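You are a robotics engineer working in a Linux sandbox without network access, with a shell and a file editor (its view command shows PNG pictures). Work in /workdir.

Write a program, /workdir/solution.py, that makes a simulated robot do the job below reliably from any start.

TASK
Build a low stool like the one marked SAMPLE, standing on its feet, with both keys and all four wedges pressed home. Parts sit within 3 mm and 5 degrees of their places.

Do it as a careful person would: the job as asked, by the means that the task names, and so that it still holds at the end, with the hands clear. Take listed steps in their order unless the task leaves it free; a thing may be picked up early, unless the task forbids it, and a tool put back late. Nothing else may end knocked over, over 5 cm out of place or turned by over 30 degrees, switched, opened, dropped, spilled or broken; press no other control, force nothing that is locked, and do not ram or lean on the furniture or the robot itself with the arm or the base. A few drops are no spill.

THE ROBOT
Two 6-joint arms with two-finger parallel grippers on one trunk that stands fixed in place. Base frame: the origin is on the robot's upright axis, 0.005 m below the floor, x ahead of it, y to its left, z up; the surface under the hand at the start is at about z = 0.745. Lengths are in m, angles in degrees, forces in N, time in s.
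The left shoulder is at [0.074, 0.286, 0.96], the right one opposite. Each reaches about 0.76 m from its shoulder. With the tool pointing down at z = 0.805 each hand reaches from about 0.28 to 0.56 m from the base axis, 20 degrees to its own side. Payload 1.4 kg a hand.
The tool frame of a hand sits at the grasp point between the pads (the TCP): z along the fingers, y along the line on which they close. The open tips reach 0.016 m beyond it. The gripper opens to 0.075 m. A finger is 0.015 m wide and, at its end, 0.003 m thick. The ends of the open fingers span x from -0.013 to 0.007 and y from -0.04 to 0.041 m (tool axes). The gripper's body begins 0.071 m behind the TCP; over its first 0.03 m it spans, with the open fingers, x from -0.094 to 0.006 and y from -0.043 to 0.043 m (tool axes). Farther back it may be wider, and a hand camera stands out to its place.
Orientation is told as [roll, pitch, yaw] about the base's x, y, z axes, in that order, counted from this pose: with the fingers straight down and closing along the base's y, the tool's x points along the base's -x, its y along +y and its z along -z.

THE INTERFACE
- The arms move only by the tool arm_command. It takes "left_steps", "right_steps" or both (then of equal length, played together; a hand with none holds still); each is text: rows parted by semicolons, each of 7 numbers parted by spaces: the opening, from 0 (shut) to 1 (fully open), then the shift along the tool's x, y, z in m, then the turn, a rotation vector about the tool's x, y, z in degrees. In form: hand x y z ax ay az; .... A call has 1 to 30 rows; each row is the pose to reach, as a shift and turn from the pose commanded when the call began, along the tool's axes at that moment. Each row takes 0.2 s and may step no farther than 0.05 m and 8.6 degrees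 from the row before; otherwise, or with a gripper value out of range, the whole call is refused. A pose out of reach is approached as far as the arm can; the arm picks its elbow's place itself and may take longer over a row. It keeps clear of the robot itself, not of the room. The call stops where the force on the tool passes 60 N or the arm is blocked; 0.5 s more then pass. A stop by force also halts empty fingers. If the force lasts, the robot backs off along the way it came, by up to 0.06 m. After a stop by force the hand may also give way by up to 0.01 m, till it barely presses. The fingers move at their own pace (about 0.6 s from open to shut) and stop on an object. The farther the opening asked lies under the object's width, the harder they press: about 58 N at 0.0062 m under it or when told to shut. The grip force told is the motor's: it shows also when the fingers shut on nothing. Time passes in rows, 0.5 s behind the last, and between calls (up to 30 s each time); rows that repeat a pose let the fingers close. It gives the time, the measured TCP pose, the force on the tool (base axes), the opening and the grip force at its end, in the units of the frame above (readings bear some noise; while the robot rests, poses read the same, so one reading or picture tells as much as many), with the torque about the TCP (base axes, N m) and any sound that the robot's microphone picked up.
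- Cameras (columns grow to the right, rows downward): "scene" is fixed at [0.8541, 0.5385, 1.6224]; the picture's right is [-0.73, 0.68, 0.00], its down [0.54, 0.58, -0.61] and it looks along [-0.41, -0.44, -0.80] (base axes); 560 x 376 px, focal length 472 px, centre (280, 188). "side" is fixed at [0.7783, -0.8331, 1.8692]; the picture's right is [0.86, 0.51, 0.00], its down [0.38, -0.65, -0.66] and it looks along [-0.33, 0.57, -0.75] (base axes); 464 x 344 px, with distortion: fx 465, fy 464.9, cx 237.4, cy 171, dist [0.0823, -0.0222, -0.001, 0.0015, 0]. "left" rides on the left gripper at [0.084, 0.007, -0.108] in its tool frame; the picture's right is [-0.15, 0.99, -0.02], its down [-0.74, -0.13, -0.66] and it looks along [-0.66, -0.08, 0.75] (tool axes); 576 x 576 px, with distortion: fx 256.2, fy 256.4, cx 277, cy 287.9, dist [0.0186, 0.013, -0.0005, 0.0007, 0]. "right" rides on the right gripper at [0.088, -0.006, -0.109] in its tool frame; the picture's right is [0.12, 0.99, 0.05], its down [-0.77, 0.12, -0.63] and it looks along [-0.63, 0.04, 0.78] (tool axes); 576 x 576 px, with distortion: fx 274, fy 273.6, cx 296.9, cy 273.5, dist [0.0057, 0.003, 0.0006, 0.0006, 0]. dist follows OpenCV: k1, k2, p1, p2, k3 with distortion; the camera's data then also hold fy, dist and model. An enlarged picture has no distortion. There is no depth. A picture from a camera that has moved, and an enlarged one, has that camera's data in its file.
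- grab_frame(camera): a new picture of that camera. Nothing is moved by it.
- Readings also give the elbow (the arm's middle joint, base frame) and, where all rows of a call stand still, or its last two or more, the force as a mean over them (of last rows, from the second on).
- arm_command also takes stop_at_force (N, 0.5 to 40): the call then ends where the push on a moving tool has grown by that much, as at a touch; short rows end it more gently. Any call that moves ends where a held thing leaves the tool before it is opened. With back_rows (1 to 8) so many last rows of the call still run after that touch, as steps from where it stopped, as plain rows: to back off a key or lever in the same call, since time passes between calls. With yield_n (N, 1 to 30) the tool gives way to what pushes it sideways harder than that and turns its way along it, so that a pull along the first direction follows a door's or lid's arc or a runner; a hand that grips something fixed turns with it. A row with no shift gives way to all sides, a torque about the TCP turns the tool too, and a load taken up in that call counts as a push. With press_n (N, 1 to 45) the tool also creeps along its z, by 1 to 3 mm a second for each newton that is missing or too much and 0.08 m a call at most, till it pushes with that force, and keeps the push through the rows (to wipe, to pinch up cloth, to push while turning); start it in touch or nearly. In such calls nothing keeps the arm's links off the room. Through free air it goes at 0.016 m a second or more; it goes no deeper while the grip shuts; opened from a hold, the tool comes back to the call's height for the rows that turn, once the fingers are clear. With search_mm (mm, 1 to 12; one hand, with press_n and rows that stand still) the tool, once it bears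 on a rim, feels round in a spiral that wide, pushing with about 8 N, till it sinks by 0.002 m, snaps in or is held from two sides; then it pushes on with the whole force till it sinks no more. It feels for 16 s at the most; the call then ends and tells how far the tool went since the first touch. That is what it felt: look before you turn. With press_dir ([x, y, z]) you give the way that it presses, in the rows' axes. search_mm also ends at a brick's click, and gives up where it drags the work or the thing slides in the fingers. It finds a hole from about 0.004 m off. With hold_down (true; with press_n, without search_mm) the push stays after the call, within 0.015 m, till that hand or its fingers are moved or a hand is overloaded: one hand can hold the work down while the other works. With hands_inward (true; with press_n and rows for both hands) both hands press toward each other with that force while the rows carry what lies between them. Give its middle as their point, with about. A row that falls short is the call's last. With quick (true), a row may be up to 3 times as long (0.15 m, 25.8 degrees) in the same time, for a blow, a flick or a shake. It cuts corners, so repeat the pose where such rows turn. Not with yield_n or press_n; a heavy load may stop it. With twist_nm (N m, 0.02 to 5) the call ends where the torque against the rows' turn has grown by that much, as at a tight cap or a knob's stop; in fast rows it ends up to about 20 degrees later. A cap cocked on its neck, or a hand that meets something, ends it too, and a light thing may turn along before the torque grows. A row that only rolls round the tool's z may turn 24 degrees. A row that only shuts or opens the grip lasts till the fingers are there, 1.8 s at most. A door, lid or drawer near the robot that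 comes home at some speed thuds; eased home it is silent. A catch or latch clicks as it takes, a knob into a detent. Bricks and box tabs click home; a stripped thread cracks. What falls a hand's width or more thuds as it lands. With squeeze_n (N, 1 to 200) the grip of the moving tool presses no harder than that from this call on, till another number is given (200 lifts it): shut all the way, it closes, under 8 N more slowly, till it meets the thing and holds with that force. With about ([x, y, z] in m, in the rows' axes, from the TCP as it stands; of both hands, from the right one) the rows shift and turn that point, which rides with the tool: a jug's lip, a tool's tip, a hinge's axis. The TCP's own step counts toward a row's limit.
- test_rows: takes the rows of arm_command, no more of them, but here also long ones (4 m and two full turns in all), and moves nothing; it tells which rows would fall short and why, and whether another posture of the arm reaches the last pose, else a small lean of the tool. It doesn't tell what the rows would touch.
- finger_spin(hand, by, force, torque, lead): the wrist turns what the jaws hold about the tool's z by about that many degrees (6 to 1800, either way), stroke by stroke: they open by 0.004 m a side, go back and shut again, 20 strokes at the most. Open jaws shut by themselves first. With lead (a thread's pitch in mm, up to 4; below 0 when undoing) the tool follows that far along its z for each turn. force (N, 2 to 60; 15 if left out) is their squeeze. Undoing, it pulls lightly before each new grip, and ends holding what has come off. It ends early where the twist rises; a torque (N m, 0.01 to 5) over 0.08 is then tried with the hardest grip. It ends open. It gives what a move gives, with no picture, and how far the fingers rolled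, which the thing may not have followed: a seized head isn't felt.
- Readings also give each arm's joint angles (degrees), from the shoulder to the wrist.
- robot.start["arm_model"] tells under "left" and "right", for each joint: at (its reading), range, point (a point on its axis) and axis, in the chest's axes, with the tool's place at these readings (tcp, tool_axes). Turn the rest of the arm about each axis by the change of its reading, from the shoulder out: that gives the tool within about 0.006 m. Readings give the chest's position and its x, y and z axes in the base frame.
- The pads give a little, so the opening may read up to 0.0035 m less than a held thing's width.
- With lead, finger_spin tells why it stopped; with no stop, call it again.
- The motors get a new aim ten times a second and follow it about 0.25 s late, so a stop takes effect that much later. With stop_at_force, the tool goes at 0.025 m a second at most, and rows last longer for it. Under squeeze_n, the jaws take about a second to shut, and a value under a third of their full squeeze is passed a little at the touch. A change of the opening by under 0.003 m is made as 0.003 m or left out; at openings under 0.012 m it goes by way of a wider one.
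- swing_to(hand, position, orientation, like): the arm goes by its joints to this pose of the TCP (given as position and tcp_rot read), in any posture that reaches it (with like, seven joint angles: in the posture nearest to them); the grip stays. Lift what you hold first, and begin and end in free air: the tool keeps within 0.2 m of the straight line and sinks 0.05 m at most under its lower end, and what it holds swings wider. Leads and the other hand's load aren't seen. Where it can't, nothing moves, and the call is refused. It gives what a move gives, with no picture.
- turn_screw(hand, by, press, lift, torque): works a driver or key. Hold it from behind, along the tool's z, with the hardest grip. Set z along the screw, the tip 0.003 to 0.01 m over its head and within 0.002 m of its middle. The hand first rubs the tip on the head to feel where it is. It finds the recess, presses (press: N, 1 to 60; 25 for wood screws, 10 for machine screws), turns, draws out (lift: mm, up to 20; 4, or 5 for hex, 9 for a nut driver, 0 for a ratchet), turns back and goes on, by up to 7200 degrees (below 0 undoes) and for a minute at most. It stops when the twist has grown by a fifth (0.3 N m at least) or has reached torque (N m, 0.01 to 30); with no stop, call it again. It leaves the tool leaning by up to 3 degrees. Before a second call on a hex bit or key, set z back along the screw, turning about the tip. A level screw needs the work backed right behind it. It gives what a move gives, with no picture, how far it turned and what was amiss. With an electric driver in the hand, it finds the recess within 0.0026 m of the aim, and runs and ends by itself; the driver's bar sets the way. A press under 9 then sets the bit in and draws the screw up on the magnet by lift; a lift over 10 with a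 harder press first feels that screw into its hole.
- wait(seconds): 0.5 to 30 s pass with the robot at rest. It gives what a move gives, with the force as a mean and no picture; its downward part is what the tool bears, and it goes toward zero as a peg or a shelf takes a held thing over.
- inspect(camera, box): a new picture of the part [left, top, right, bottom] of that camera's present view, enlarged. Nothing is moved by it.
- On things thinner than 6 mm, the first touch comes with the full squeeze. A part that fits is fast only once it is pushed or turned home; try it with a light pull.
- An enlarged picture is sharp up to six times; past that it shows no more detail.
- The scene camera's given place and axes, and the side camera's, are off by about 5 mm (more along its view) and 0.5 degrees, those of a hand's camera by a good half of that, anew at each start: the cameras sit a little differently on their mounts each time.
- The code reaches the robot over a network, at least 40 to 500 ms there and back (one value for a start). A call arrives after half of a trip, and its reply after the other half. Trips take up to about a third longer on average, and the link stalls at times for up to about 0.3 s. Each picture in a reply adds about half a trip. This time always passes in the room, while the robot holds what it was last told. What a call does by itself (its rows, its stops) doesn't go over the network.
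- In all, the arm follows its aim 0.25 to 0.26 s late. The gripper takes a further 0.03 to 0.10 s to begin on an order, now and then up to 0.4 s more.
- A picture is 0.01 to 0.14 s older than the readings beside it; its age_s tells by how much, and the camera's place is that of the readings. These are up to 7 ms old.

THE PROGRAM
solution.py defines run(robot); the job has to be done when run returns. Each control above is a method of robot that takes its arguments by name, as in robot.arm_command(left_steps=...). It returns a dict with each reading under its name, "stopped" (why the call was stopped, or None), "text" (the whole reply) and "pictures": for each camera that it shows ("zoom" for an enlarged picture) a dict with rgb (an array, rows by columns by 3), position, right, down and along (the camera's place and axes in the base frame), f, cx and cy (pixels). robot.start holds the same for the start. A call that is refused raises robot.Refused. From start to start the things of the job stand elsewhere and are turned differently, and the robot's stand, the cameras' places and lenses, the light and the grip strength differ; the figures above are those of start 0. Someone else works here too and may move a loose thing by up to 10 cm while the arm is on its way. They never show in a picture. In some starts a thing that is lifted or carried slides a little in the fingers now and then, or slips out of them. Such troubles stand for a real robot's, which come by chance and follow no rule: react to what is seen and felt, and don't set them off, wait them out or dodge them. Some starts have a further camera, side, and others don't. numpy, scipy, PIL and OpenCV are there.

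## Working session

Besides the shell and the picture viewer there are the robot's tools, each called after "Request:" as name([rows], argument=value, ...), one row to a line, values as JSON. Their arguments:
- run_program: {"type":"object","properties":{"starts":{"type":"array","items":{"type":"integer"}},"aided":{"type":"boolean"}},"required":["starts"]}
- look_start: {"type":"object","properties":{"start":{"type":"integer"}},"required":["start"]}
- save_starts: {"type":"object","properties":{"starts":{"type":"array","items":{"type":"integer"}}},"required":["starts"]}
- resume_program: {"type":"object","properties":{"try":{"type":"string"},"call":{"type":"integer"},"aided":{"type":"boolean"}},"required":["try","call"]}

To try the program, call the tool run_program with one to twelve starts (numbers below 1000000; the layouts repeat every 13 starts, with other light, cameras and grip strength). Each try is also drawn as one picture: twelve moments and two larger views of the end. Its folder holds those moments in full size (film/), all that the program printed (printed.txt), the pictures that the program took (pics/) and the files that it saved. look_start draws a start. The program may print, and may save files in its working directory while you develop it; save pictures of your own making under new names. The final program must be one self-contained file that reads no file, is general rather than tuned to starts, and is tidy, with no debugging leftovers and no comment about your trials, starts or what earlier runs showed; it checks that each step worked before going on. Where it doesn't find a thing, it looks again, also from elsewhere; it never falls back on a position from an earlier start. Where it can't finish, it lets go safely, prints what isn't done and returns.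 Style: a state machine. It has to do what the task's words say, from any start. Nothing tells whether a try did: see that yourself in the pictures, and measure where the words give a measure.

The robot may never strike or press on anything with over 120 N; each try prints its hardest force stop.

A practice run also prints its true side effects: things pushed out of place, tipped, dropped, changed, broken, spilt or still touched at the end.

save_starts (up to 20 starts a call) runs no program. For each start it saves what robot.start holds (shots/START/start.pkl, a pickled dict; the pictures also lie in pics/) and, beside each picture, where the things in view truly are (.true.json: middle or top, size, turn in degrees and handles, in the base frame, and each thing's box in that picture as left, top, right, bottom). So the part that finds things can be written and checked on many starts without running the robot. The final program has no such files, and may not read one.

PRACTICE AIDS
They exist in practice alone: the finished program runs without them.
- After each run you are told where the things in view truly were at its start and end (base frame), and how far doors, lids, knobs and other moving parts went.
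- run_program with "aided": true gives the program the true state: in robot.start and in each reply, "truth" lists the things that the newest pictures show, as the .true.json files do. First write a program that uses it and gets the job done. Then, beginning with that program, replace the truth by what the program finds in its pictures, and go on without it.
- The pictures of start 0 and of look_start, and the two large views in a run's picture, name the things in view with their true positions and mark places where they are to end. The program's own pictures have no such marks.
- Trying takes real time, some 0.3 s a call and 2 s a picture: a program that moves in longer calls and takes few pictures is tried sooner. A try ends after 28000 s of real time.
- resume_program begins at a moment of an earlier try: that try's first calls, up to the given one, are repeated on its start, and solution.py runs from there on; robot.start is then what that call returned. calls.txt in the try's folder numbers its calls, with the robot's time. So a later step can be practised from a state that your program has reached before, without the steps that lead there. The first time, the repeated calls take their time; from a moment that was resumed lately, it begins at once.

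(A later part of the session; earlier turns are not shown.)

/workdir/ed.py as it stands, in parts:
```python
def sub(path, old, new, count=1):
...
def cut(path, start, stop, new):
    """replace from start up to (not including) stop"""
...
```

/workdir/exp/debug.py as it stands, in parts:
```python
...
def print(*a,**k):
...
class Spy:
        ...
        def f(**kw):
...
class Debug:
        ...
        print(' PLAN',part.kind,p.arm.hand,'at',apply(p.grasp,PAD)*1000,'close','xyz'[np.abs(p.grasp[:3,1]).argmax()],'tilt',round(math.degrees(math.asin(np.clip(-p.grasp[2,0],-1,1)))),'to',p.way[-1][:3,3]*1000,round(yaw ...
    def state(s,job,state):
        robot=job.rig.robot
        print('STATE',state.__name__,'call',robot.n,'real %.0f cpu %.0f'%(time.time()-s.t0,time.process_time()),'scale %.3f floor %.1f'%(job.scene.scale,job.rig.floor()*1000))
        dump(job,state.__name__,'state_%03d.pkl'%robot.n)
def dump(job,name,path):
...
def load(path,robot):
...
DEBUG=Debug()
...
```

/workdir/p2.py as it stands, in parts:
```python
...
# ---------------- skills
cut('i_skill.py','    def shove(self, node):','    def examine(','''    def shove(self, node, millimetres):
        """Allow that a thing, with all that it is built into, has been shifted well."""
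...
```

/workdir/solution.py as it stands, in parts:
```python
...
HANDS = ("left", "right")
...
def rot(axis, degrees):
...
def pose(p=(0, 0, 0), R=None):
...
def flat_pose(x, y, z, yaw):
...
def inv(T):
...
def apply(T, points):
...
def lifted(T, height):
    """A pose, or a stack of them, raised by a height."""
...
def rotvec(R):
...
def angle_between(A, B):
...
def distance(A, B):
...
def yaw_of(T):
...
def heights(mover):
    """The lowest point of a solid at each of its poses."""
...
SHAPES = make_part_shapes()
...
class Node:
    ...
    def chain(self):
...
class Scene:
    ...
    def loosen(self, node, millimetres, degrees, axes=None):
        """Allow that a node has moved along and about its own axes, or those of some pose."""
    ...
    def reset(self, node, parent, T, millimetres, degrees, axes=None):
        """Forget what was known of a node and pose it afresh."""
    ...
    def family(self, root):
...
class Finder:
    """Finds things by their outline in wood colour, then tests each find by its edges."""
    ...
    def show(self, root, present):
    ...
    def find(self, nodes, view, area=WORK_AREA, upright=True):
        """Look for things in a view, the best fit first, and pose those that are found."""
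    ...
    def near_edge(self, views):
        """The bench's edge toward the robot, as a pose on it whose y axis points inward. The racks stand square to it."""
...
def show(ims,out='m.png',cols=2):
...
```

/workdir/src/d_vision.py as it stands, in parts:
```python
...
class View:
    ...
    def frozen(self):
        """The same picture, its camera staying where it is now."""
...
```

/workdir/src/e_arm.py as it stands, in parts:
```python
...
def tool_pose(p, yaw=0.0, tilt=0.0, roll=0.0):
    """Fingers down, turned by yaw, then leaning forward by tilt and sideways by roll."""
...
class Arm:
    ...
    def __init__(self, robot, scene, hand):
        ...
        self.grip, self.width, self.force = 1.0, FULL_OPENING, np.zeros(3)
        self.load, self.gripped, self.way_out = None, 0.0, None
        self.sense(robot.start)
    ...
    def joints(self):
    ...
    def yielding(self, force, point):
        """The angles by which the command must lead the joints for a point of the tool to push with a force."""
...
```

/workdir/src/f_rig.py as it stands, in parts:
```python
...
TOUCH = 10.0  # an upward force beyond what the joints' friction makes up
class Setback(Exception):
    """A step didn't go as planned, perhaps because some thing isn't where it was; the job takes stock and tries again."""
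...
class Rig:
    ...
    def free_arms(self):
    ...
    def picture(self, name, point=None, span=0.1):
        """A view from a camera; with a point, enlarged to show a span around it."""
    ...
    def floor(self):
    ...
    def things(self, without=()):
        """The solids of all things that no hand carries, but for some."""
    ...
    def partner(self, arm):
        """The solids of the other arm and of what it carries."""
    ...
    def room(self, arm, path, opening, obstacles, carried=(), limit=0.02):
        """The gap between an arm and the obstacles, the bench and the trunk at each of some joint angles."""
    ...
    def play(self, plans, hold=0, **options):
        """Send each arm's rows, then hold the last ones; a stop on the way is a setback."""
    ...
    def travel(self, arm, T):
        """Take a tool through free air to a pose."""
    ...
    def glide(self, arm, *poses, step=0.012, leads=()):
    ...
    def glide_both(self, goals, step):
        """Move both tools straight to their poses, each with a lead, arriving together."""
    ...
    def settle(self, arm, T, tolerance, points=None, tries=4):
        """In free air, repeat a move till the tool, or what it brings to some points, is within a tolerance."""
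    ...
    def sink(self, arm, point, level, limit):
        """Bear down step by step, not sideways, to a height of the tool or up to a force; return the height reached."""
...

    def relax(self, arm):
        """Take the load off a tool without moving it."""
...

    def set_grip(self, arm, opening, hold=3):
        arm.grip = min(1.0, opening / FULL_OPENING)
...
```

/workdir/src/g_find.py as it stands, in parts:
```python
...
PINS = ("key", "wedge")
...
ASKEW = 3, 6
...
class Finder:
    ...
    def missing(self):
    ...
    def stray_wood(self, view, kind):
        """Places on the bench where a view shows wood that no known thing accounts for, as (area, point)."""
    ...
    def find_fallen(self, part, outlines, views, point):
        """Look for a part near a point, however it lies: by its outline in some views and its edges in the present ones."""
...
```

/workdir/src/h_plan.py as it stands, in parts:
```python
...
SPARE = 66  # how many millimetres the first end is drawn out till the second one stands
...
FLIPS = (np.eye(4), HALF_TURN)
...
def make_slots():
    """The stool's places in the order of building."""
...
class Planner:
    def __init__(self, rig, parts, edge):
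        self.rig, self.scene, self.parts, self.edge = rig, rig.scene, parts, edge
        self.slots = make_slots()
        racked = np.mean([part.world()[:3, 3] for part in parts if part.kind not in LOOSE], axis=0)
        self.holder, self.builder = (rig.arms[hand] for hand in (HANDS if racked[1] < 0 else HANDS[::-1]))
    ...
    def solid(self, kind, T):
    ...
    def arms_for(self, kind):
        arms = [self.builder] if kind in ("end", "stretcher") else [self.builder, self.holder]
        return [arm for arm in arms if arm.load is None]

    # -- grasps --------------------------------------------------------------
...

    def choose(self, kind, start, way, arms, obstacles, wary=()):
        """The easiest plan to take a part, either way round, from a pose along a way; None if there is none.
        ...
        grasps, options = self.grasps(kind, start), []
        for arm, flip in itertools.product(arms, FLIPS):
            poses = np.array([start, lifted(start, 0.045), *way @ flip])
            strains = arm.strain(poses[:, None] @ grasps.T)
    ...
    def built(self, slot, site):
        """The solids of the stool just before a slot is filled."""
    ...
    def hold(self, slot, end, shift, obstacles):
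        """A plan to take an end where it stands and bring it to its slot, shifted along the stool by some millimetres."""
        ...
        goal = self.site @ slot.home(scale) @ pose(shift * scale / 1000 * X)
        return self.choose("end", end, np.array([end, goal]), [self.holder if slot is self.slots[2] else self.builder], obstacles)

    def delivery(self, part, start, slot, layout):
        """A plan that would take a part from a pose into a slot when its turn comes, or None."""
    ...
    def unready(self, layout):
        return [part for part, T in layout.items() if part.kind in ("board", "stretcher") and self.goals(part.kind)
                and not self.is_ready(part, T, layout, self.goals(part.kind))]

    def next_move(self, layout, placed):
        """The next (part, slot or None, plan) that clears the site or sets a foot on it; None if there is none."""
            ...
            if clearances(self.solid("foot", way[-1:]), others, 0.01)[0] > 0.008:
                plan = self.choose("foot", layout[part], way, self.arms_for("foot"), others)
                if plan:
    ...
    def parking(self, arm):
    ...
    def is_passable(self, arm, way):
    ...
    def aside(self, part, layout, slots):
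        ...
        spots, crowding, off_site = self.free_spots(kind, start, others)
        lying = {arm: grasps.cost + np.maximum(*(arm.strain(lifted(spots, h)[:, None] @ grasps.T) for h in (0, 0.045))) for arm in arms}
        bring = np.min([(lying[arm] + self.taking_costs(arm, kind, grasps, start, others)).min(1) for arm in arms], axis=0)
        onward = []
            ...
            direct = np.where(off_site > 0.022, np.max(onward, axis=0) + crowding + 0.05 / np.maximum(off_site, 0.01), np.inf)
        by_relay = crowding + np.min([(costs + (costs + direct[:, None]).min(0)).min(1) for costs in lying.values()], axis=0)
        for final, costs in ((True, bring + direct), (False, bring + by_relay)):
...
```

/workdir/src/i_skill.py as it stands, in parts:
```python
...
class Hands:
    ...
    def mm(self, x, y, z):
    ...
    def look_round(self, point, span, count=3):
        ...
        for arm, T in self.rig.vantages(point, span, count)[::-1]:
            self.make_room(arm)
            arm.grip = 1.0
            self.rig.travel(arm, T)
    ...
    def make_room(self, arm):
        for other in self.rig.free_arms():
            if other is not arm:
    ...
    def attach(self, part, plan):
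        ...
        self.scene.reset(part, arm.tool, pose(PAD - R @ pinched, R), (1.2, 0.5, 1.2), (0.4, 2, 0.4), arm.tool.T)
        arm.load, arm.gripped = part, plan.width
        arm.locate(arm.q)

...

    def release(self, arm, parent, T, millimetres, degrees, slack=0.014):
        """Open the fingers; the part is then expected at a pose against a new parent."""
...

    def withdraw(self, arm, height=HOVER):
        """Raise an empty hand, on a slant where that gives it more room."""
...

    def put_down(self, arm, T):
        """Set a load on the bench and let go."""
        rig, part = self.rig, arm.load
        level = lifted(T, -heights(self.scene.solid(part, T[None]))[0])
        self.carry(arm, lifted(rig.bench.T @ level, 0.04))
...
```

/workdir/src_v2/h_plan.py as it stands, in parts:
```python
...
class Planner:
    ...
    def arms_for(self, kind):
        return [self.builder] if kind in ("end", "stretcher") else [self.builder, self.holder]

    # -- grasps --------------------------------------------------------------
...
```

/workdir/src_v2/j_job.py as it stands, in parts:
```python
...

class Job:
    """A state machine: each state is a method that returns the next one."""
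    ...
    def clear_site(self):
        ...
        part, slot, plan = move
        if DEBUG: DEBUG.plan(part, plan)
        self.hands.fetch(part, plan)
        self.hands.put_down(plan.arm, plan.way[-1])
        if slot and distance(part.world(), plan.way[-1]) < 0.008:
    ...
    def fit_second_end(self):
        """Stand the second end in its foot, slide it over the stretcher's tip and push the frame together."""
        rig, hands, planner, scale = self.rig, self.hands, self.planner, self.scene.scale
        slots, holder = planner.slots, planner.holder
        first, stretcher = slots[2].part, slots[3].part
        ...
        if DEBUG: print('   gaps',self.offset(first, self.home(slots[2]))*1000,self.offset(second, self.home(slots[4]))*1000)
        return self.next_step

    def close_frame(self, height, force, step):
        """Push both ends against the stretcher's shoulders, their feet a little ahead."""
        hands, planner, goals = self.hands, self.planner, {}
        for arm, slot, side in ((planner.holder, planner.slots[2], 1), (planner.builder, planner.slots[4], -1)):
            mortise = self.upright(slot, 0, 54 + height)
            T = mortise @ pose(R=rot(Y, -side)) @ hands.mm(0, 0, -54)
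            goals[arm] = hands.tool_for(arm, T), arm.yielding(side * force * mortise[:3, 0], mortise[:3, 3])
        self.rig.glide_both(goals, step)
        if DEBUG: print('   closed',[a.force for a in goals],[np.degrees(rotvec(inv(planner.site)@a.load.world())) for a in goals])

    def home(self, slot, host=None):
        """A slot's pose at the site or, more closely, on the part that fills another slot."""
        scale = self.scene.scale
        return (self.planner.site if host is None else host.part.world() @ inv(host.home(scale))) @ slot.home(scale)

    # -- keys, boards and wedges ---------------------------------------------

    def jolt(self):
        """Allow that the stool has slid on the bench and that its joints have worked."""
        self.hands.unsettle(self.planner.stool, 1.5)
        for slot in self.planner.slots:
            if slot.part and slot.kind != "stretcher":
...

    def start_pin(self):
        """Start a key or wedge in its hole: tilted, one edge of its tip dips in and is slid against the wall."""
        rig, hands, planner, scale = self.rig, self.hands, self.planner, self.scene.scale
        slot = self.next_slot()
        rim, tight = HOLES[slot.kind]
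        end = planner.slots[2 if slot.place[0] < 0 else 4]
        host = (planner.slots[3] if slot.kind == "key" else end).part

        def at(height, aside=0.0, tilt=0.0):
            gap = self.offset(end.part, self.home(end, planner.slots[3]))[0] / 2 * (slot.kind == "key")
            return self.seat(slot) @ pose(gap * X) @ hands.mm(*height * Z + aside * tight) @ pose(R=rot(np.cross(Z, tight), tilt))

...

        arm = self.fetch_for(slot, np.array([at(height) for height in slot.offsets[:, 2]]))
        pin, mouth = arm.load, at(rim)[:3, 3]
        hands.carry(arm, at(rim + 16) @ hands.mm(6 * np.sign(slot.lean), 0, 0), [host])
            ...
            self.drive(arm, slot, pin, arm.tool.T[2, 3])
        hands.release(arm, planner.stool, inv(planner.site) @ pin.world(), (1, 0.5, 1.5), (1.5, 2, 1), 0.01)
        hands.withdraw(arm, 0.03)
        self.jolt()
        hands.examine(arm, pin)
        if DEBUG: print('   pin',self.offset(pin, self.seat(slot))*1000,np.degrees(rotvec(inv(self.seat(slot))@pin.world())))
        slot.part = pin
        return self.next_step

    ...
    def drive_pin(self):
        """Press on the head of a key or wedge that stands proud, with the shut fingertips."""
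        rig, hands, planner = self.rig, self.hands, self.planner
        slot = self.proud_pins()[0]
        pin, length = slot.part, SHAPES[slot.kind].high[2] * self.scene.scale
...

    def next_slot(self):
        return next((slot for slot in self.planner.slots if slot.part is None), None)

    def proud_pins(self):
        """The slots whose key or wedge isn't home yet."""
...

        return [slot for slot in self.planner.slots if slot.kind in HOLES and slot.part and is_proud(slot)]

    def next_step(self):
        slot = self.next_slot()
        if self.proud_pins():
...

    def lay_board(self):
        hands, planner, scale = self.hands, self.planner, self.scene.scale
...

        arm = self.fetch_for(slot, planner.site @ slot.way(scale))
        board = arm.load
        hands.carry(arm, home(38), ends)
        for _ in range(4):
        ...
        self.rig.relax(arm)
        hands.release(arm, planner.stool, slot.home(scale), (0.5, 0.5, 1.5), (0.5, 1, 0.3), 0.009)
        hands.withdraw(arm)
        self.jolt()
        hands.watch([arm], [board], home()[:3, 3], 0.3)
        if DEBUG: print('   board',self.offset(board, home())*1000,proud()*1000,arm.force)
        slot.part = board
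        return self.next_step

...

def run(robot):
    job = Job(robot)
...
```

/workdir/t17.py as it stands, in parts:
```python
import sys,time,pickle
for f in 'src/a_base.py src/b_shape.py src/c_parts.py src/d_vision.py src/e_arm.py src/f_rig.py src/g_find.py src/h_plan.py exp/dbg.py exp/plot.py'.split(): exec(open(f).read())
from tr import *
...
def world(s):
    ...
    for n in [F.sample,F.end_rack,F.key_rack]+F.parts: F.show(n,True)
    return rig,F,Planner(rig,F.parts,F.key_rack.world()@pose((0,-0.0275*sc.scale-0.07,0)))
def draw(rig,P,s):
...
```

```bash
cd /workdir && cat > p3.py <<'EOF'
from ed import *
sub('h_plan.py','''        arms = [self.builder] if kind in ("end", "stretcher") else [self.builder, self.holder]
        return [arm for arm in arms if arm.load is None]
''','''        return [self.builder] if kind in ("end", "stretcher") else [self.builder, self.holder]
''')
sub('h_plan.py','''    def __init__(self, rig, parts, edge):
        self.rig, self.scene, self.parts, self.edge = rig, rig.scene, parts, edge
        self.slots = make_slots()
''','''    def __init__(self, rig, parts, slots, edge):
        self.rig, self.scene, self.parts, self.slots, self.edge = rig, rig.scene, parts, slots, edge
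''')
sub('h_plan.py','obstacles, wary=()):','obstacles, wary=(), flips=FLIPS):')
sub('h_plan.py','''        for arm, flip in itertools.product(arms, FLIPS):
            poses''','''        for arm, flip in itertools.product(arms, flips):
            poses''')
sub('h_plan.py','''        return self.choose("end", end, np.array([end, goal]), [self.holder if slot is self.slots[2] else self.builder], obstacles)''',
'''        arm = self.holder if slot is self.slots[2] else self.builder
        return self.choose("end", end, np.array([end, goal]), [arm], obstacles, flips=FLIPS[:1])''')
sub('h_plan.py','''        return [part for part, T in layout.items() if part.kind in ("board", "stretcher") and self.goals(part.kind)
''','''        """The boards and the stretcher that have to be moved before the first end is stood up."""
        return [part for part, T in layout.items() if part.kind in ("board", "stretcher") and not self.slots[2].part
''')
sub('h_plan.py','self.arms_for("foot")','self.rig.free_arms()',9)
sub('h_plan.py','''for h in (0, 0.045))) for arm in arms}''','''for h in (0, 0.045)))
                 for arm in self.rig.arms.values()}''')
sub('h_plan.py','''np.min([(costs + (costs + direct[:, None]).min(0)).min(1) for costs in lying.values()], axis=0)''','''np.min([(lying[arm] + (lying[other] + direct[:, None]).min(0)).min(1) for arm in arms for other in [arm]], axis=0)''')
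sub('h_plan.py','''(lying[other] + direct[:, None]).min(0)).min(1) for arm in arms for other in [arm]]''','''(lying[arm] + direct[:, None]).min(0)).min(1) for arm in arms]''')

cut('j_job.py','class Job:','    def start_pin(self):','''# How many states may pass without progress; a setback counts as several.
PATIENCE, SETBACK = 70, 4


class Job:
    """A state machine: each state is a method that returns the next one."""

    def __init__(self, robot):
        self.rig = Rig(robot)
        self.scene = self.rig.scene
        self.finder = Finder(self.rig)
        self.hands = Hands(self.rig)
        self.parts, self.slots = self.finder.parts, make_slots()
        self.planner, self.suspect, self.lost = None, None, {}
        self.surveyed = self.sited = self.levelled = self.threaded = False
        self.closings = self.progress = self.stalled = 0

    def run(self, state):
        while state:
            if DEBUG: DEBUG.state(self, state)
            try:
                state = state()
            except (Setback, self.rig.robot.Refused) as setback:
                print("Setback in %s: %s" % (state.__name__, setback))
                if DEBUG: DEBUG.setback(self, setback)
                state, self.suspect = self.recover, getattr(setback, "thing", None)
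                self.stalled += SETBACK
            progress = sum(bool(slot.part) + slot.snapped for slot in self.slots) + self.sited + self.threaded
            self.progress, self.stalled = (progress, 0) if progress > self.progress else (self.progress, self.stalled + 1)
            if state and self.stalled > PATIENCE:
                return self.give_up()

    def next_step(self):
        """Check the work so far and choose what to do."""
        if not self.surveyed:
            return self.survey
        self.take_stock()
        slots, slot, arm = self.slots, self.next_slot(), self.carrier()
        if self.finder.missing():
            return self.search
        if not self.sited:
            return self.choose_site
        if arm:
            fitting = {"end": self.set_end, "stretcher": self.fit_stretcher, "key": self.start_pin, "wedge": self.start_pin,
                       "board": self.lay_board}
            usable = arm.load.kind == slot.kind and arm.fumbles < 3 and self.planner.is_passable(arm, self.way(slot))
            return fitting.get(slot.kind, self.park) if usable else self.park
        if slot in slots[:2] or self.planner.unready(self.layout()):
            return self.clear_site
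        if slots[2].part and not self.threaded:
            if self.planner.holder.load is None:
                return self.hold_first_end
            if slots[3].part and not self.levelled:
                return self.level_stretcher
            if slots[4].part:
                return self.thread_second_end
        if self.proud_pins():
            return self.drive_pin
        if self.threaded and self.frame_is_open():
            return self.close_frame
        return self.fetch_part if slot else self.inspect_stool

    # -- where things are and belong -----------------------------------------

    def layout(self):
        return {part: part.world() for part in self.parts}

    def next_slot(self):
        return next((slot for slot in self.slots if slot.part is None), None)

    def slot_of(self, part):
        return next((slot for slot in self.slots if slot.part is part), None)

    def carrier(self):
        """The arm that holds a part which isn't built in yet."""
        return next((arm for arm in self.rig.arms.values() if arm.load and not self.slot_of(arm.load)), None)

    def home(self, slot, host=None):
        """A slot's pose at the site or, more closely, on the part that fills another slot."""
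        scale = self.scene.scale
        return (self.planner.site if host is None else host.part.world() @ inv(host.home(scale))) @ slot.home(scale)

    def seat(self, slot):
        return self.home(slot, slot.host)

    def way(self, slot):
        return self.seat(slot) @ inv(slot.home(self.scene.scale)) @ slot.way(self.scene.scale)

    def upright(self, slot, x=0.0, height=0.0):
        """A slot's pose at the site, shifted along the stool and upward."""
        return self.home(slot) @ self.hands.mm(x, 0, height)

    @staticmethod
    def offset(part, T):
        """Where a part is against a pose, in that pose's axes."""
        return (inv(T) @ part.world())[:3, 3]

    # -- taking stock --------------------------------------------------------

    def survey(self):
        """Find all things with the fixed cameras, then let each hand look round and learn where it truly is."""
        rig, hands, finder = self.rig, self.hands, self.finder
        for arm in rig.arms.values():
            hands.rest(arm, 0)
        views = [rig.picture(name) for name in (*rig.fixed_cameras, *HANDS)]
        for view in views[:len(rig.fixed_cameras)]:
            finder.find(view)
        hands.compare(views)
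        for view in views:
            finder.find(view)
        for arm in rig.arms.values():
            for x, y, z, yaw, tilt in TOUR:
                rig.travel(arm, tool_pose((x, y * arm.side, z), yaw * arm.side, tilt))
                view = rig.picture(arm.hand)
                hands.compare([view])
                finder.find(view)
            hands.rest(arm)
        self.surveyed = True
        return self.next_step

    def take_stock(self):
        """See with the fixed cameras whether the larger things are where they were."""
        def gone(report):
            return [node for node, (share, weight) in report.items() if share < 0.3 and weight > 15]

        views = [self.rig.picture(name) for name in self.rig.fixed_cameras]
        shifted_things = gone(self.hands.compare(views))
        if shifted_things:
            for node in gone(self.hands.compare(views, [node for node in shifted_things if self.rig.bench in node.chain()], 30)):
                self.lose(node)

    def lose(self, part):
        """Mark a part as missing, unless a hand or the closed frame has it."""
        fast = [arm.load for arm in self.rig.arms.values()] + list(self.hands.towed) + [slot.part for slot in self.slots[:5] if self.threaded]
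        if part in self.parts and part.shape and part not in fast:
            if DEBUG: print('!! lost',part.kind,'[%d]'%self.rig.robot.n)
            self.lost[part] = part.parent, part.world()
            self.finder.show(part, False)

    def refile(self, part, parent, last):
        """A part that is found again stays in its slot only if it is about where it was."""
        T = min((part.world() @ flip for flip in FLIPS), key=lambda twin: angle_between(twin, last))
        slot, stayed = self.slot_of(part), distance(T, last) < 0.012 and angle_between(T, last) < 15
        if DEBUG: print('!! found',part.kind,'moved %.0f turned %.0f'%(1000*distance(T,last),angle_between(T,last)),'up',T[2,:3]*100,'low %.0f'%(1000*(heights(self.scene.solid(part,T[None]))[0]-self.rig.floor())),'[%d]'%self.rig.robot.n)
        if slot and (stayed or len(self.scene.family(part)) > 1):
            part.parent, part.T = parent, inv(parent.world()) @ T
        elif slot:
            slot.part, slot.pushes, slot.snapped = None, 0, False
            self.hands.towed = {foot: end for foot, end in self.hands.towed.items() if end is not part}

    def search(self):
        """Look for a missing thing with all cameras, then from nearer: where it was, where wood shows, and anywhere."""
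        rig, hands, finder = self.rig, self.hands, self.finder
        thing = next(node for node in finder.missing() if node.parent not in finder.missing())
        shape = SHAPES[thing.kind]
        for arm in rig.free_arms():
            hands.rest(arm)
        views = [rig.picture(name) for name in (*rig.fixed_cameras, *HANDS)]
        hands.compare(views)
        for view in views:
            finder.find(view)
        strays = sorted((stray for view in views for stray in finder.stray_wood(view, thing.kind)), key=lambda stray: -stray[0])
        spots = [point for _, point in strays] + [np.r_[rig.random.uniform((0.3, -0.5), (0.7, 0.6)), rig.floor()]]
        if thing in self.lost:
            last = apply(thing.world(), shape.middle * self.scene.scale)
            spots = sorted(spots, key=lambda point: np.linalg.norm(point - last))
            spots.insert(int(np.linalg.norm(spots[0] - last) < 0.12 and not self.slot_of(thing)), last)
        if DEBUG: print('  spots',np.array(spots)*1000)
        for _ in range(3):
            if thing.shape or not spots:
                break
            self.search_near(thing, spots[0], 0.08 + 2 * shape.radius)
            spots = [point for point in spots if np.linalg.norm(point - spots[0]) > 0.05]
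        for part in [part for part in self.lost if part.shape]:
            self.refile(part, *self.lost.pop(part))
        if thing.shape is None:
            raise Setback("the %s can't be found" % thing.kind)
        return self.next_step

    def search_near(self, thing, point, span):
        outlines, views = {}, []
        for views in self.hands.look_round(point, span):
            self.hands.compare(views)
            self.finder.find(views[0])
            if thing.shape:
                return
            outlines.update({tuple(view.camera.world()[:3, 3].round(1)): view.frozen() for view in views})
        if thing in self.parts and views:
            self.finder.find_fallen(thing, list(outlines.values()), views, point)
            if thing.shape:
                self.hands.compare(views, [thing])

    # -- setbacks ------------------------------------------------------------

    def recover(self):
        """Get the hands clear of the work and find out what they still hold."""
        rig, hands = self.rig, self.hands
        self.levelled = False
        for arm in rig.arms.values():
            rig.relax(arm)
            part = arm.load
            if part and arm.width < arm.gripped - 0.004:
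                hands.let_slip(arm)
                self.lose(part)
            elif part is None and rig.room(arm, [arm.joints()], arm.width, rig.things())[0] >= 0.015:
                continue
            if arm.load is None:
                hands.withdraw(arm)
            else:
                hands.back_out(arm)
        self.lose(self.suspect)
        return self.next_step

    def park(self):
        """Set a load down that can't be used as it is held."""
        arm = self.carrier()
        part = arm.load
        self.hands.shed(arm, self.planner.parking(arm))
        self.lose(part)
        return self.next_step

    def give_up(self):
        """Let go of everything safely and tell what isn't done."""
        def let_go(arm):
            if arm is self.carrier():
                self.park()
            elif arm.load:
                self.leave_end(arm)

        for step, arm in itertools.product((self.rig.relax, let_go, let_go, self.hands.rest), self.rig.arms.values()):
            try:
                step(arm)
            except (Setback, self.rig.robot.Refused) as setback:
                print("Setback in letting go: %s" % setback)
        self.report()

    def report(self):
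        faults = ["a %s isn't in its place" % slot.kind for slot in self.slots if slot.part is None]
        faults += ["a %s isn't pressed home" % slot.kind for slot in self.proud_pins()]
        faults += ["the %s can't be found" % node.kind for node in self.finder.missing()]
        if not self.threaded or max(self.gaps()) > 0.003:
            faults.append("the ends aren't home on the stretcher")
        print("Not done: %s." % "; ".join(faults) if faults else "Done: the stool is built.")

    # -- bringing parts ------------------------------------------------------

    def choose_site(self):
        rig = self.rig
        if self.planner is None:
            edge = self.finder.near_edge([rig.picture(name) for name in rig.fixed_cameras])
            self.planner = Planner(rig, self.parts, self.slots, edge)
        if self.planner.choose_site() is None:
            raise Setback("there is no place to build the stool")
        self.sited = True
        return self.clear_site

    def clear_site(self):
        """Move one part off the site or one foot onto it."""
        feet = self.slots[:2]
        move = self.planner.next_move(self.layout(), {slot.part: slot for slot in feet if slot.part})
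        if move is None:
            if not self.slots[2].part:
                self.sited, feet[0].part, feet[1].part = False, None, None
            raise Setback("the site can't be cleared")
        part, slot, plan = move
        self.hands.move(part, plan)
        if slot and distance(part.world(), plan.way[-1]) < 0.008:
            slot.part = part
        return self.next_step

    def supply(self, slot):
        return self.planner.supply(slot.kind, [part for part in self.parts if not self.slot_of(part)])

    def fetch_part(self):
        """Fetch a part that can go straight into the next slot."""
        rig, planner, slot = self.rig, self.planner, self.next_slot()
        wary = rig.partner(planner.builder) if planner.holder.load else []
        for part in self.supply(slot):
            plan = planner.choose(slot.kind, part.world(), self.way(slot), planner.arms_for(slot.kind), rig.things([part]), wary)
            if plan:
                self.hands.fetch(part, plan)
                return self.next_step
        return self.shift_part

    def shift_part(self):
        """No part can go straight into the next slot: move one toward a place from which it can."""
        planner, slot = self.planner, self.next_slot()
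        if slot is self.slots[3] and planner.holder.load:
            self.leave_end(planner.holder)
        for part in self.supply(slot):
            plan = planner.aside(part, self.layout(), [slot]) or planner.tug(part, self.layout())
            if plan:
                self.hands.move(part, plan)
                return self.next_step if planner.delivery(part, part.world(), slot, self.layout()) else self.shift_part
        raise Setback("no %s can be brought to its place" % slot.kind)

    # -- the frame -----------------------------------------------------------

    def set_end(self):
        """Lower an end into its foot. The builder keeps hold of the second one, if it has it by its faces."""
        hands, slot, arm = self.hands, self.next_slot(), self.carrier()
        end, foot = arm.load, slot.host.part

        def home(height=0):
            return self.seat(slot) @ hands.mm(0, 0, height)

        hands.carry(arm, home(38), [foot])
        for _ in range(3):
            hands.line_up(arm, lambda: home(22), [foot], home()[:3, 3])
            hands.bring(arm, home(10), step=0.003)
            if self.offset(end, home())[2] < 0.0135:
                hands.bring(arm, home(1.5), step=0.005)
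                hands.unsettle(foot, 1)
                hands.watch([arm], [end, foot])
                if self.offset(end, home())[2] < 0.006:
                    break
        else:
            raise Setback("the end doesn't go into its foot")
        slot.part, hands.towed[foot], arm.way_out = end, end, None
        if slot is self.slots[2] or abs(end.T[1, 0]) < 0.5:
            self.leave_end(arm)
        return self.next_step

    def leave_end(self, arm):
        """Let an end down in its foot and let go of it; a stretcher in it alone is first leant on the bench."""
        hands, end = self.hands, arm.load
        foot = self.slot_of(end).host.part
        lean = 14 * (len(self.scene.family(end)) > 1 and not self.threaded)
        hands.bring(arm, foot.world() @ hands.mm(21, 0, 0) @ pose(R=rot(Y, lean)) @ hands.mm(-21, 0, 23), step=0.003)
        hands.release(arm, foot, hands.mm(0, 0, 24), (0.3, 0.3, 0.1), (0.2, 1.2, 0.3))
        hands.towed.pop(foot, None)
        hands.unsettle(foot, 1.5)
        hands.withdraw(arm)
        hands.watch([arm], [end])

    def take_end(self, slot, shift):
        """Take a standing end by its faces, so that it can be brought to its slot shifted by some millimetres."""
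        end = slot.part
        plan = self.planner.hold(slot, end.world(), shift, self.rig.things([end]))
        if plan is None:
            raise Setback("an end can't be held")
        self.hands.take(end, plan)
        self.hands.towed[slot.host.part] = end

    def hold_first_end(self):
        """The holder takes the first end and draws it out, with its foot, to make room for the second."""
        hands, slot, holder = self.hands, self.slots[2], self.planner.holder
        self.take_end(slot, -SPARE)
        hands.bring(holder, lifted(slot.part.world(), 0.002), self.upright(slot, -SPARE, 2), step=0.008)
        hands.watch([holder], [slot.part], hands.middle(slot.part), 0.22)
        return self.next_step

    def thread(self, home, host, mouth, depth):
        """The builder slides its load along the stretcher's tenon till it is within some millimetres of home."""
        rig, hands, scale = self.rig, self.hands, self.scene.scale
        arm, holder = self.planner.builder, self.planner.holder
        for _ in range(3):
            hands.line_up(arm, lambda: home(61), [host], mouth, [holder])
            held, left = holder.tool.T, 56
            for force in (0, 0, 3, 6, 9):
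                push = force * home(0)[:3, 0]
                goal = home(max(left - 14, 36) if left > 46 else depth - 5)
                if force:
                    rig.glide_both({arm: (hands.tool_for(arm, goal), arm.yielding(-push, mouth)),
                                    holder: (held, holder.yielding(push, mouth))}, 0.002)
                    rig.relax(arm, holder)
                else:
                    hands.bring(arm, goal, step=0.003)
                hands.watch([arm, holder], [arm.load, host])
                left = self.offset(arm.load, home(0))[0] * 1000 / scale
                if DEBUG: print('   thread',force,self.offset(arm.load, home(0))*1000,np.degrees(rotvec(inv(home(0))@arm.load.world())),arm.force,holder.force)
                if left < depth:
                    return
                if left > 53.5:
                    break
        raise Setback("the stretcher doesn't go into an end")

    def fit_stretcher(self):
        hands, arm, holder = self.hands, self.planner.builder, self.planner.holder
        end, stretcher = holder.load, arm.load

        def home(out, height=0):
            return end.world() @ hands.mm(95 + out, 0, 32 + height)

        mouth = (end.world() @ hands.mm(10, 0, 54))[:3, 3]
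        hands.carry(arm, home(SPARE + 10, 10))
        hands.watch([holder], [end], mouth, 0.2)
        self.thread(home, end, mouth, 2)
        self.rig.relax(arm)
        sagging = hands.mm(0, 0, 54) @ pose(R=rot(Y, 2)) @ hands.mm(95, 0, -22)
        hands.release(arm, end, sagging, (1, 1.5, 2), (0.5, 1.3, 1.2))
        self.slots[3].part, self.levelled = stretcher, False
        hands.withdraw(arm, 0.06)
        hands.unsettle(end, 1)
        hands.watch([arm, holder], [stretcher], hands.middle(stretcher), 0.3)
        return self.next_step

    def level_stretcher(self):
        """The holder leans the first end back till the stretcher's free tip is a little above its final height."""
        hands, slots, holder = self.hands, self.slots, self.planner.holder
        end, stretcher = slots[2].part, slots[3].part
        for _ in range(4):
            level, tip = self.upright(slots[3], -SPARE, 3), hands.mm(141, 0, 22)
            point = (level @ tip)[:3, 3]
            self.rig.settle(holder, level @ inv(end.T @ stretcher.T), 0.002, point)
            self.scene.loosen(stretcher, 0.3, 0.3)
            hands.watch([holder], [stretcher], point, 0.25)
            miss = (stretcher.world() @ tip)[:3, 3] - point
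            if DEBUG: print('   tip miss',miss*1000)
            if -0.002 < miss[2] < 0.004 and np.linalg.norm(miss) < 0.006:
                self.levelled = True
                return self.next_step
        raise Setback("the stretcher can't be held level")

    def thread_second_end(self):
        """Slide the second end, with its foot, over the stretcher's tip."""
        hands, arm, stretcher = self.hands, self.planner.builder, self.slots[3].part

        def home(out):
            T = stretcher.world()
            x, y, _ = (T @ hands.mm(95, 0, 0))[:3, 3]
            return flat_pose(x, y, 0, yaw_of(T)) @ hands.mm(out, 0, 0) @ pose((T @ hands.mm(141, 0, -31.5))[2, 3] * Z)

        if arm.load is None:
            self.take_end(self.slots[4], -24)
        self.thread(home, stretcher, (stretcher.world() @ hands.mm(141, 0, 22))[:3, 3], 46)
        self.threaded, arm.way_out = True, None
        return self.close_frame

    def gaps(self):
        """How far each end stands off the stretcher's shoulder."""
        return [np.sign(slot.place[0]) * (inv(self.home(slot, self.slots[3])) @ slot.part.world() @ self.hands.mm(0, 0, 54))[0, 3]
                for slot in (self.slots[2], self.slots[4])]

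    def frame_is_open(self):
        """Whether an end is still held, or stands so far off that it would be in its key's way."""
        unkeyed = [gap for gap, key in zip(self.gaps(), self.slots[5:7]) if key.part is None]
        return bool(self.hands.towed) or (self.closings < 4 and max(unkeyed, default=0) > 0.0018)

    def close_frame(self):
        """Both hands push the ends home on the stretcher and let go."""
        hands, planner, slots, scale = self.hands, self.planner, self.slots, self.scene.scale
        ends, stretcher = {planner.holder: slots[2], planner.builder: slots[4]}, slots[3].part
        for arm, slot in ends.items():
            if arm.load is None:
                self.take_end(slot, 0)
        self.squeeze(1.5, 2, 0.004)
        for force in (4, 8, 14)[min(self.closings, 2):]:
            self.squeeze(0, force, 0.001)
            self.squeeze(-1, 0, 0.001)
            hands.watch(ends, [arm.load for arm in ends])
            if DEBUG: print('   gaps',np.array(self.gaps())*1000)
            if sum(self.gaps()) < 0.003:
                break
        self.closings, hands.towed = self.closings + 1, {}
        self.scene.loosen(planner.stool, (4, 4, 0), (0, 0, 2))
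        for arm, slot in ends.items():
            hands.release(arm, planner.stool, slot.home(scale), (2, 0.4, 0.1), (0.2, 1.2, 0.8))
            self.scene.reset(slot.host.part, planner.stool, slot.host.home(scale), (2, 0.6, 0.01), (0.01, 0.01, 1))
        self.scene.reset(stretcher, planner.stool, slots[3].home(scale), (0.01, 0.01, 0.3), (0.5, 0.2, 0.01))
        for arm in ends:
            hands.withdraw(arm)
        hands.watch(ends, [slot.part for slot in slots[2:5]], hands.middle(stretcher), 0.35)
        if DEBUG: print('   gaps',np.array(self.gaps())*1000)
        return self.next_step

    def squeeze(self, height, force, step):
        """Push both ends against the stretcher's shoulders, their feet a little ahead."""
        hands, planner, goals = self.hands, self.planner, {}
        for arm, slot, side in ((planner.holder, self.slots[2], 1), (planner.builder, self.slots[4], -1)):
            mortise = self.upright(slot, 0, 54 + height)
            T = mortise @ pose(R=rot(Y, -side)) @ hands.mm(0, 0, -54)
            goals[arm] = hands.tool_for(arm, T), arm.yielding(side * force * mortise[:3, 0], mortise[:3, 3])
        self.rig.glide_both(goals, step)
        if DEBUG: print('   closed',[a.force for a in goals],[np.degrees(rotvec(inv(planner.site)@a.load.world())) for a in goals])

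    # -- keys, boards and wedges ---------------------------------------------

    def jolt(self):
        """Allow that the stool has slid on the bench and that its joints have worked."""
        self.hands.unsettle(self.planner.stool, 1.5)
        for slot in self.slots:
            if slot.part and slot.kind != "stretcher":
                self.scene.loosen(slot.part, (0.4, 0.15, 0.1), (0.1, 0.3, 0.2))

''')
sub('j_job.py','''        slot = self.next_slot()
        rim, tight = HOLES[slot.kind]
        end = planner.slots[2 if slot.place[0] < 0 else 4]
        host = (planner.slots[3] if slot.kind == "key" else end).part

        def at(height, aside=0.0, tilt=0.0):
            gap = self.offset(end.part, self.home(end, planner.slots[3]))[0] / 2 * (slot.kind == "key")
''','''        slot, arm = self.next_slot(), self.carrier()
        (rim, tight), host = HOLES[slot.kind], slot.host.part

        def at(height, aside=0.0, tilt=0.0):
            gap = np.sign(slot.lean) * self.gaps()[int(slot.lean > 0)] / 2
''')
sub('j_job.py','''        rig, hands, planner, scale = self.rig, self.hands, self.planner, self.scene.scale
        slot, arm''','''        rig, hands, planner = self.rig, self.hands, self.planner
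        slot, arm''')
sub('j_job.py','''        arm = self.fetch_for(slot, np.array([at(height) for height in slot.offsets[:, 2]]))
''','')
sub('j_job.py','''(1, 0.5, 1.5), (1.5, 2, 1), 0.01)
''','''(1, 0.5, 1.5), (1.5, 2, 1), 0.01)
        slot.part = pin
''')
sub('j_job.py','''        slot.part = pin
        return self.next_step''','''        return self.next_step''')
cut('j_job.py','''    def next_slot(self):
        return next((slot for slot in self.planner.slots''','    def proud_pins','')
cut('j_job.py','''    def next_step(self):
        slot = self.next_slot()''','    def lay_board','')
sub('j_job.py','for slot in self.planner.slots if slot.kind in HOLES','for slot in self.slots if slot.kind in PINS')
sub('j_job.py','''        slot = self.next_slot()
        ends = [planner.slots[index].part for index in (2, 4)]
''','''        slot, arm = self.next_slot(), self.carrier()
        board, ends = arm.load, [self.slots[index].part for index in (2, 4)]
''')
sub('j_job.py','''        arm = self.fetch_for(slot, planner.site @ slot.way(scale))
        board = arm.load
''','')
sub('j_job.py','''(0.5, 1, 0.3), 0.009)
''','''(0.5, 1, 0.3), 0.009)
        slot.part = board
''')
cut('j_job.py','''        slot.part = board
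        return self.next_step''','def run(robot)','''        return self.next_step

    def inspect_stool(self):
        """Look closely at both ends of the stool; whatever stands proud is pressed again."""
        hands = self.hands
        self.jolt()
        for slot in self.slots[5:]:
            self.scene.loosen(slot.part, (0.3, 0.2, 1), 0.5)
        for key in self.slots[5:7]:
            for views in hands.look_round((self.seat(key) @ hands.mm(0, 0, 50))[:3, 3], 0.18, 2):
                report = hands.compare(views, [key.part])
                for slot in self.slots[5:]:
                    if is_amiss(report, slot.part):
                        if DEBUG: print('!! amiss',slot.kind,report[slot.part])
        if DEBUG: DEBUG.final(self)
        if self.proud_pins():
            return self.next_step
        for arm in self.rig.arms.values():
            hands.rest(arm)
        return self.report


''')
sub('i_skill.py','''    def release(self, arm''','''    def back_out(self, arm):
        """After a setback, take a load out of the joint that it was going into, and see how it sits in the fingers."""
        arm.fumbles += 1
        if arm.way_out is not None:
            way_out, arm.way_out = arm.way_out, None
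            self.rig.glide(arm, way_out, step=0.005)
        part = arm.load
        if is_amiss(self.compare(self.pictures([arm], self.middle(part), 3 * part.shape.radius), [part], 15), part):
            arm.fumbles += 1

    def release(self, arm''')
sub('i_skill.py','''    def withdraw(self, arm''','''    def let_slip(self, arm):
        """Open the fingers; the part is expected where it was taken from, if that is below, or else on the bench."""
        T = arm.load.world()
        below = np.linalg.norm((T - arm.source)[:2, 3]) < 0.015
        T = arm.source if below else lifted(T, self.rig.floor() - heights(self.scene.solid(arm.load, T[None]))[0])
        self.release(arm, self.rig.bench, inv(self.rig.bench.T) @ T, *ASKEW)

    def shed(self, arm, T):
        """Lower a load by feel toward a pose, however it hangs in the fingers, and let go."""
        tool = self.tool_for(arm, T)
        self.rig.travel(arm, lifted(tool, 0.07))
        self.rig.sink(arm, tool[:3, 3], tool[2, 3], TOUCH)
        self.rig.relax(arm)
        self.let_slip(arm)
        self.withdraw(arm)

    def withdraw(self, arm''')
sub('i_skill.py','''    def put_down(self, arm, T):
        """Set a load on the bench and let go."""
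        rig, part = self.rig, arm.load
''','''    def move(self, part, plan):
        """Fetch a part and set it on the bench at the end of a plan's way."""
        rig, arm, T = self.rig, plan.arm, plan.way[-1]
        self.fetch(part, plan)
''')
sub('i_skill.py','''        self.make_room(arm)
        arm.grip = plan.opening''','''        if DEBUG: DEBUG.plan(part, plan)
        self.make_room(arm)
        arm.grip = plan.opening''')
sub('i_skill.py','''        arm.load, arm.gripped = part, plan.width
''','''        arm.load, arm.gripped, arm.source, arm.fumbles = part, plan.width, part.world(), 0
''')
sub('e_arm.py','self.load, self.gripped, self.way_out = None, 0.0, None','''self.load, self.gripped, self.fumbles = None, 0.0, 0
        self.source = self.way_out = None''')
cut('f_rig.py','    def relax(','    def set_grip','''    def relax(self, *arms):
        """Take the load off some tools without moving them."""
        for rebound in (0.35, 0.0):
            self.play({arm: [(aim, 0 * arm.lean) for aim in np.linspace(arm.aim, arm.q + rebound * (arm.q - arm.aim), 5)[1:]]
                       for arm in arms}, 2)
        for arm in arms:
            arm.lead = np.zeros(6)

''')
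sub('./exp/debug.py','''    def state(s,job,state):''','''    def setback(s,job,e):
        import traceback
        print('!! [%d]'%job.rig.robot.n,str(e)[:90],[f.name for f in traceback.extract_tb(e.__traceback__)][1:4],[a.load.kind for a in job.rig.arms.values() if a.load])
    def final(s,job):
        for sl in job.slots: print('   final',sl.kind,job.offset(sl.part,job.home(sl))*1000,np.degrees(rotvec(inv(job.home(sl))@sl.part.world())),sl.pushes,sl.snapped)
    def state(s,job,state):''')
sub('./exp/debug.py',"dump(job,state.__name__,'state_%03d.pkl'%robot.n)","if state.__name__ in ('next_step','recover','search'): dump(job,state.__name__,'state_%03d.pkl'%robot.n)")
sub('./t17.py','Planner(rig,F.parts,','Planner(rig,F.parts,make_slots(),')
EOF
python3 p3.py && ./mkd.sh && python3 -m pyflakes solution.py 2>&1 | head; df -h /workdir | tail -1; du -sh runs
```

```text
python3.13: No module named pyflakes
/dev/vda        252G  3.7G   78G   5% /
2.1G	runs
```

```bash
cd /workdir && cat > lint.py <<'EOF'
import symtable,builtins,ast,sys,re
src=open(sys.argv[1] if len(sys.argv)>1 else 'solution.py').read()
top=symtable.symtable(src,'s','exec'); G={s.get_name() for s in top.get_symbols() if s.is_assigned() or s.is_imported()}|set(dir(builtins))
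def walk(t):
    for s in t.get_symbols():
        if s.is_global() and s.is_referenced() and s.get_name() not in G: print('undefined',s.get_name(),'in',t.get_name())
    for c in t.get_children(): walk(c)
walk(top)
tree=ast.parse(src)
defined={n.name for n in ast.walk(tree) if isinstance(n,(ast.FunctionDef,ast.ClassDef))}|{n.attr for n in ast.walk(tree) if isinstance(n,ast.Attribute) and isinstance(n.ctx,ast.Store)}
for n in ast.walk(tree):
    if isinstance(n,ast.Attribute) and n.attr not in defined:
        b=n.value.id if isinstance(n.value,ast.Name) else n.value.attr if isinstance(n.value,ast.Attribute) else ''
        if b in('self','rig','hands','planner','finder','scene','arm','holder','slot') and n.attr not in('__dict__',): print('attr?',b,n.attr,n.lineno)
for n in ast.walk(tree):
    if isinstance(n,ast.FunctionDef):
        if len(re.findall(r'\b%s\b'%n.name,src))<2 and not n.name.startswith('__') and n.name not in('persistent_id','persistent_load','reducer_override'): print('unused def',n.name)
        st={x.id for x in ast.walk(n) if isinstance(x,ast.Name) and isinstance(x.ctx,ast.Store)}; ld={x.id for x in ast.walk(n) if isinstance(x,ast.Name) and isinstance(x.ctx,ast.Load)}
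        if st-ld-{'_'}: print('unused var',n.name,st-ld-{'_'})
for g in G-set(dir(builtins)):
    if len(re.findall(r'\b%s\b'%g,src))<2: print('unused global',g)
EOF
python3 lint.py
```

```text
unused var fit {'cams'}
unused def doubt
```

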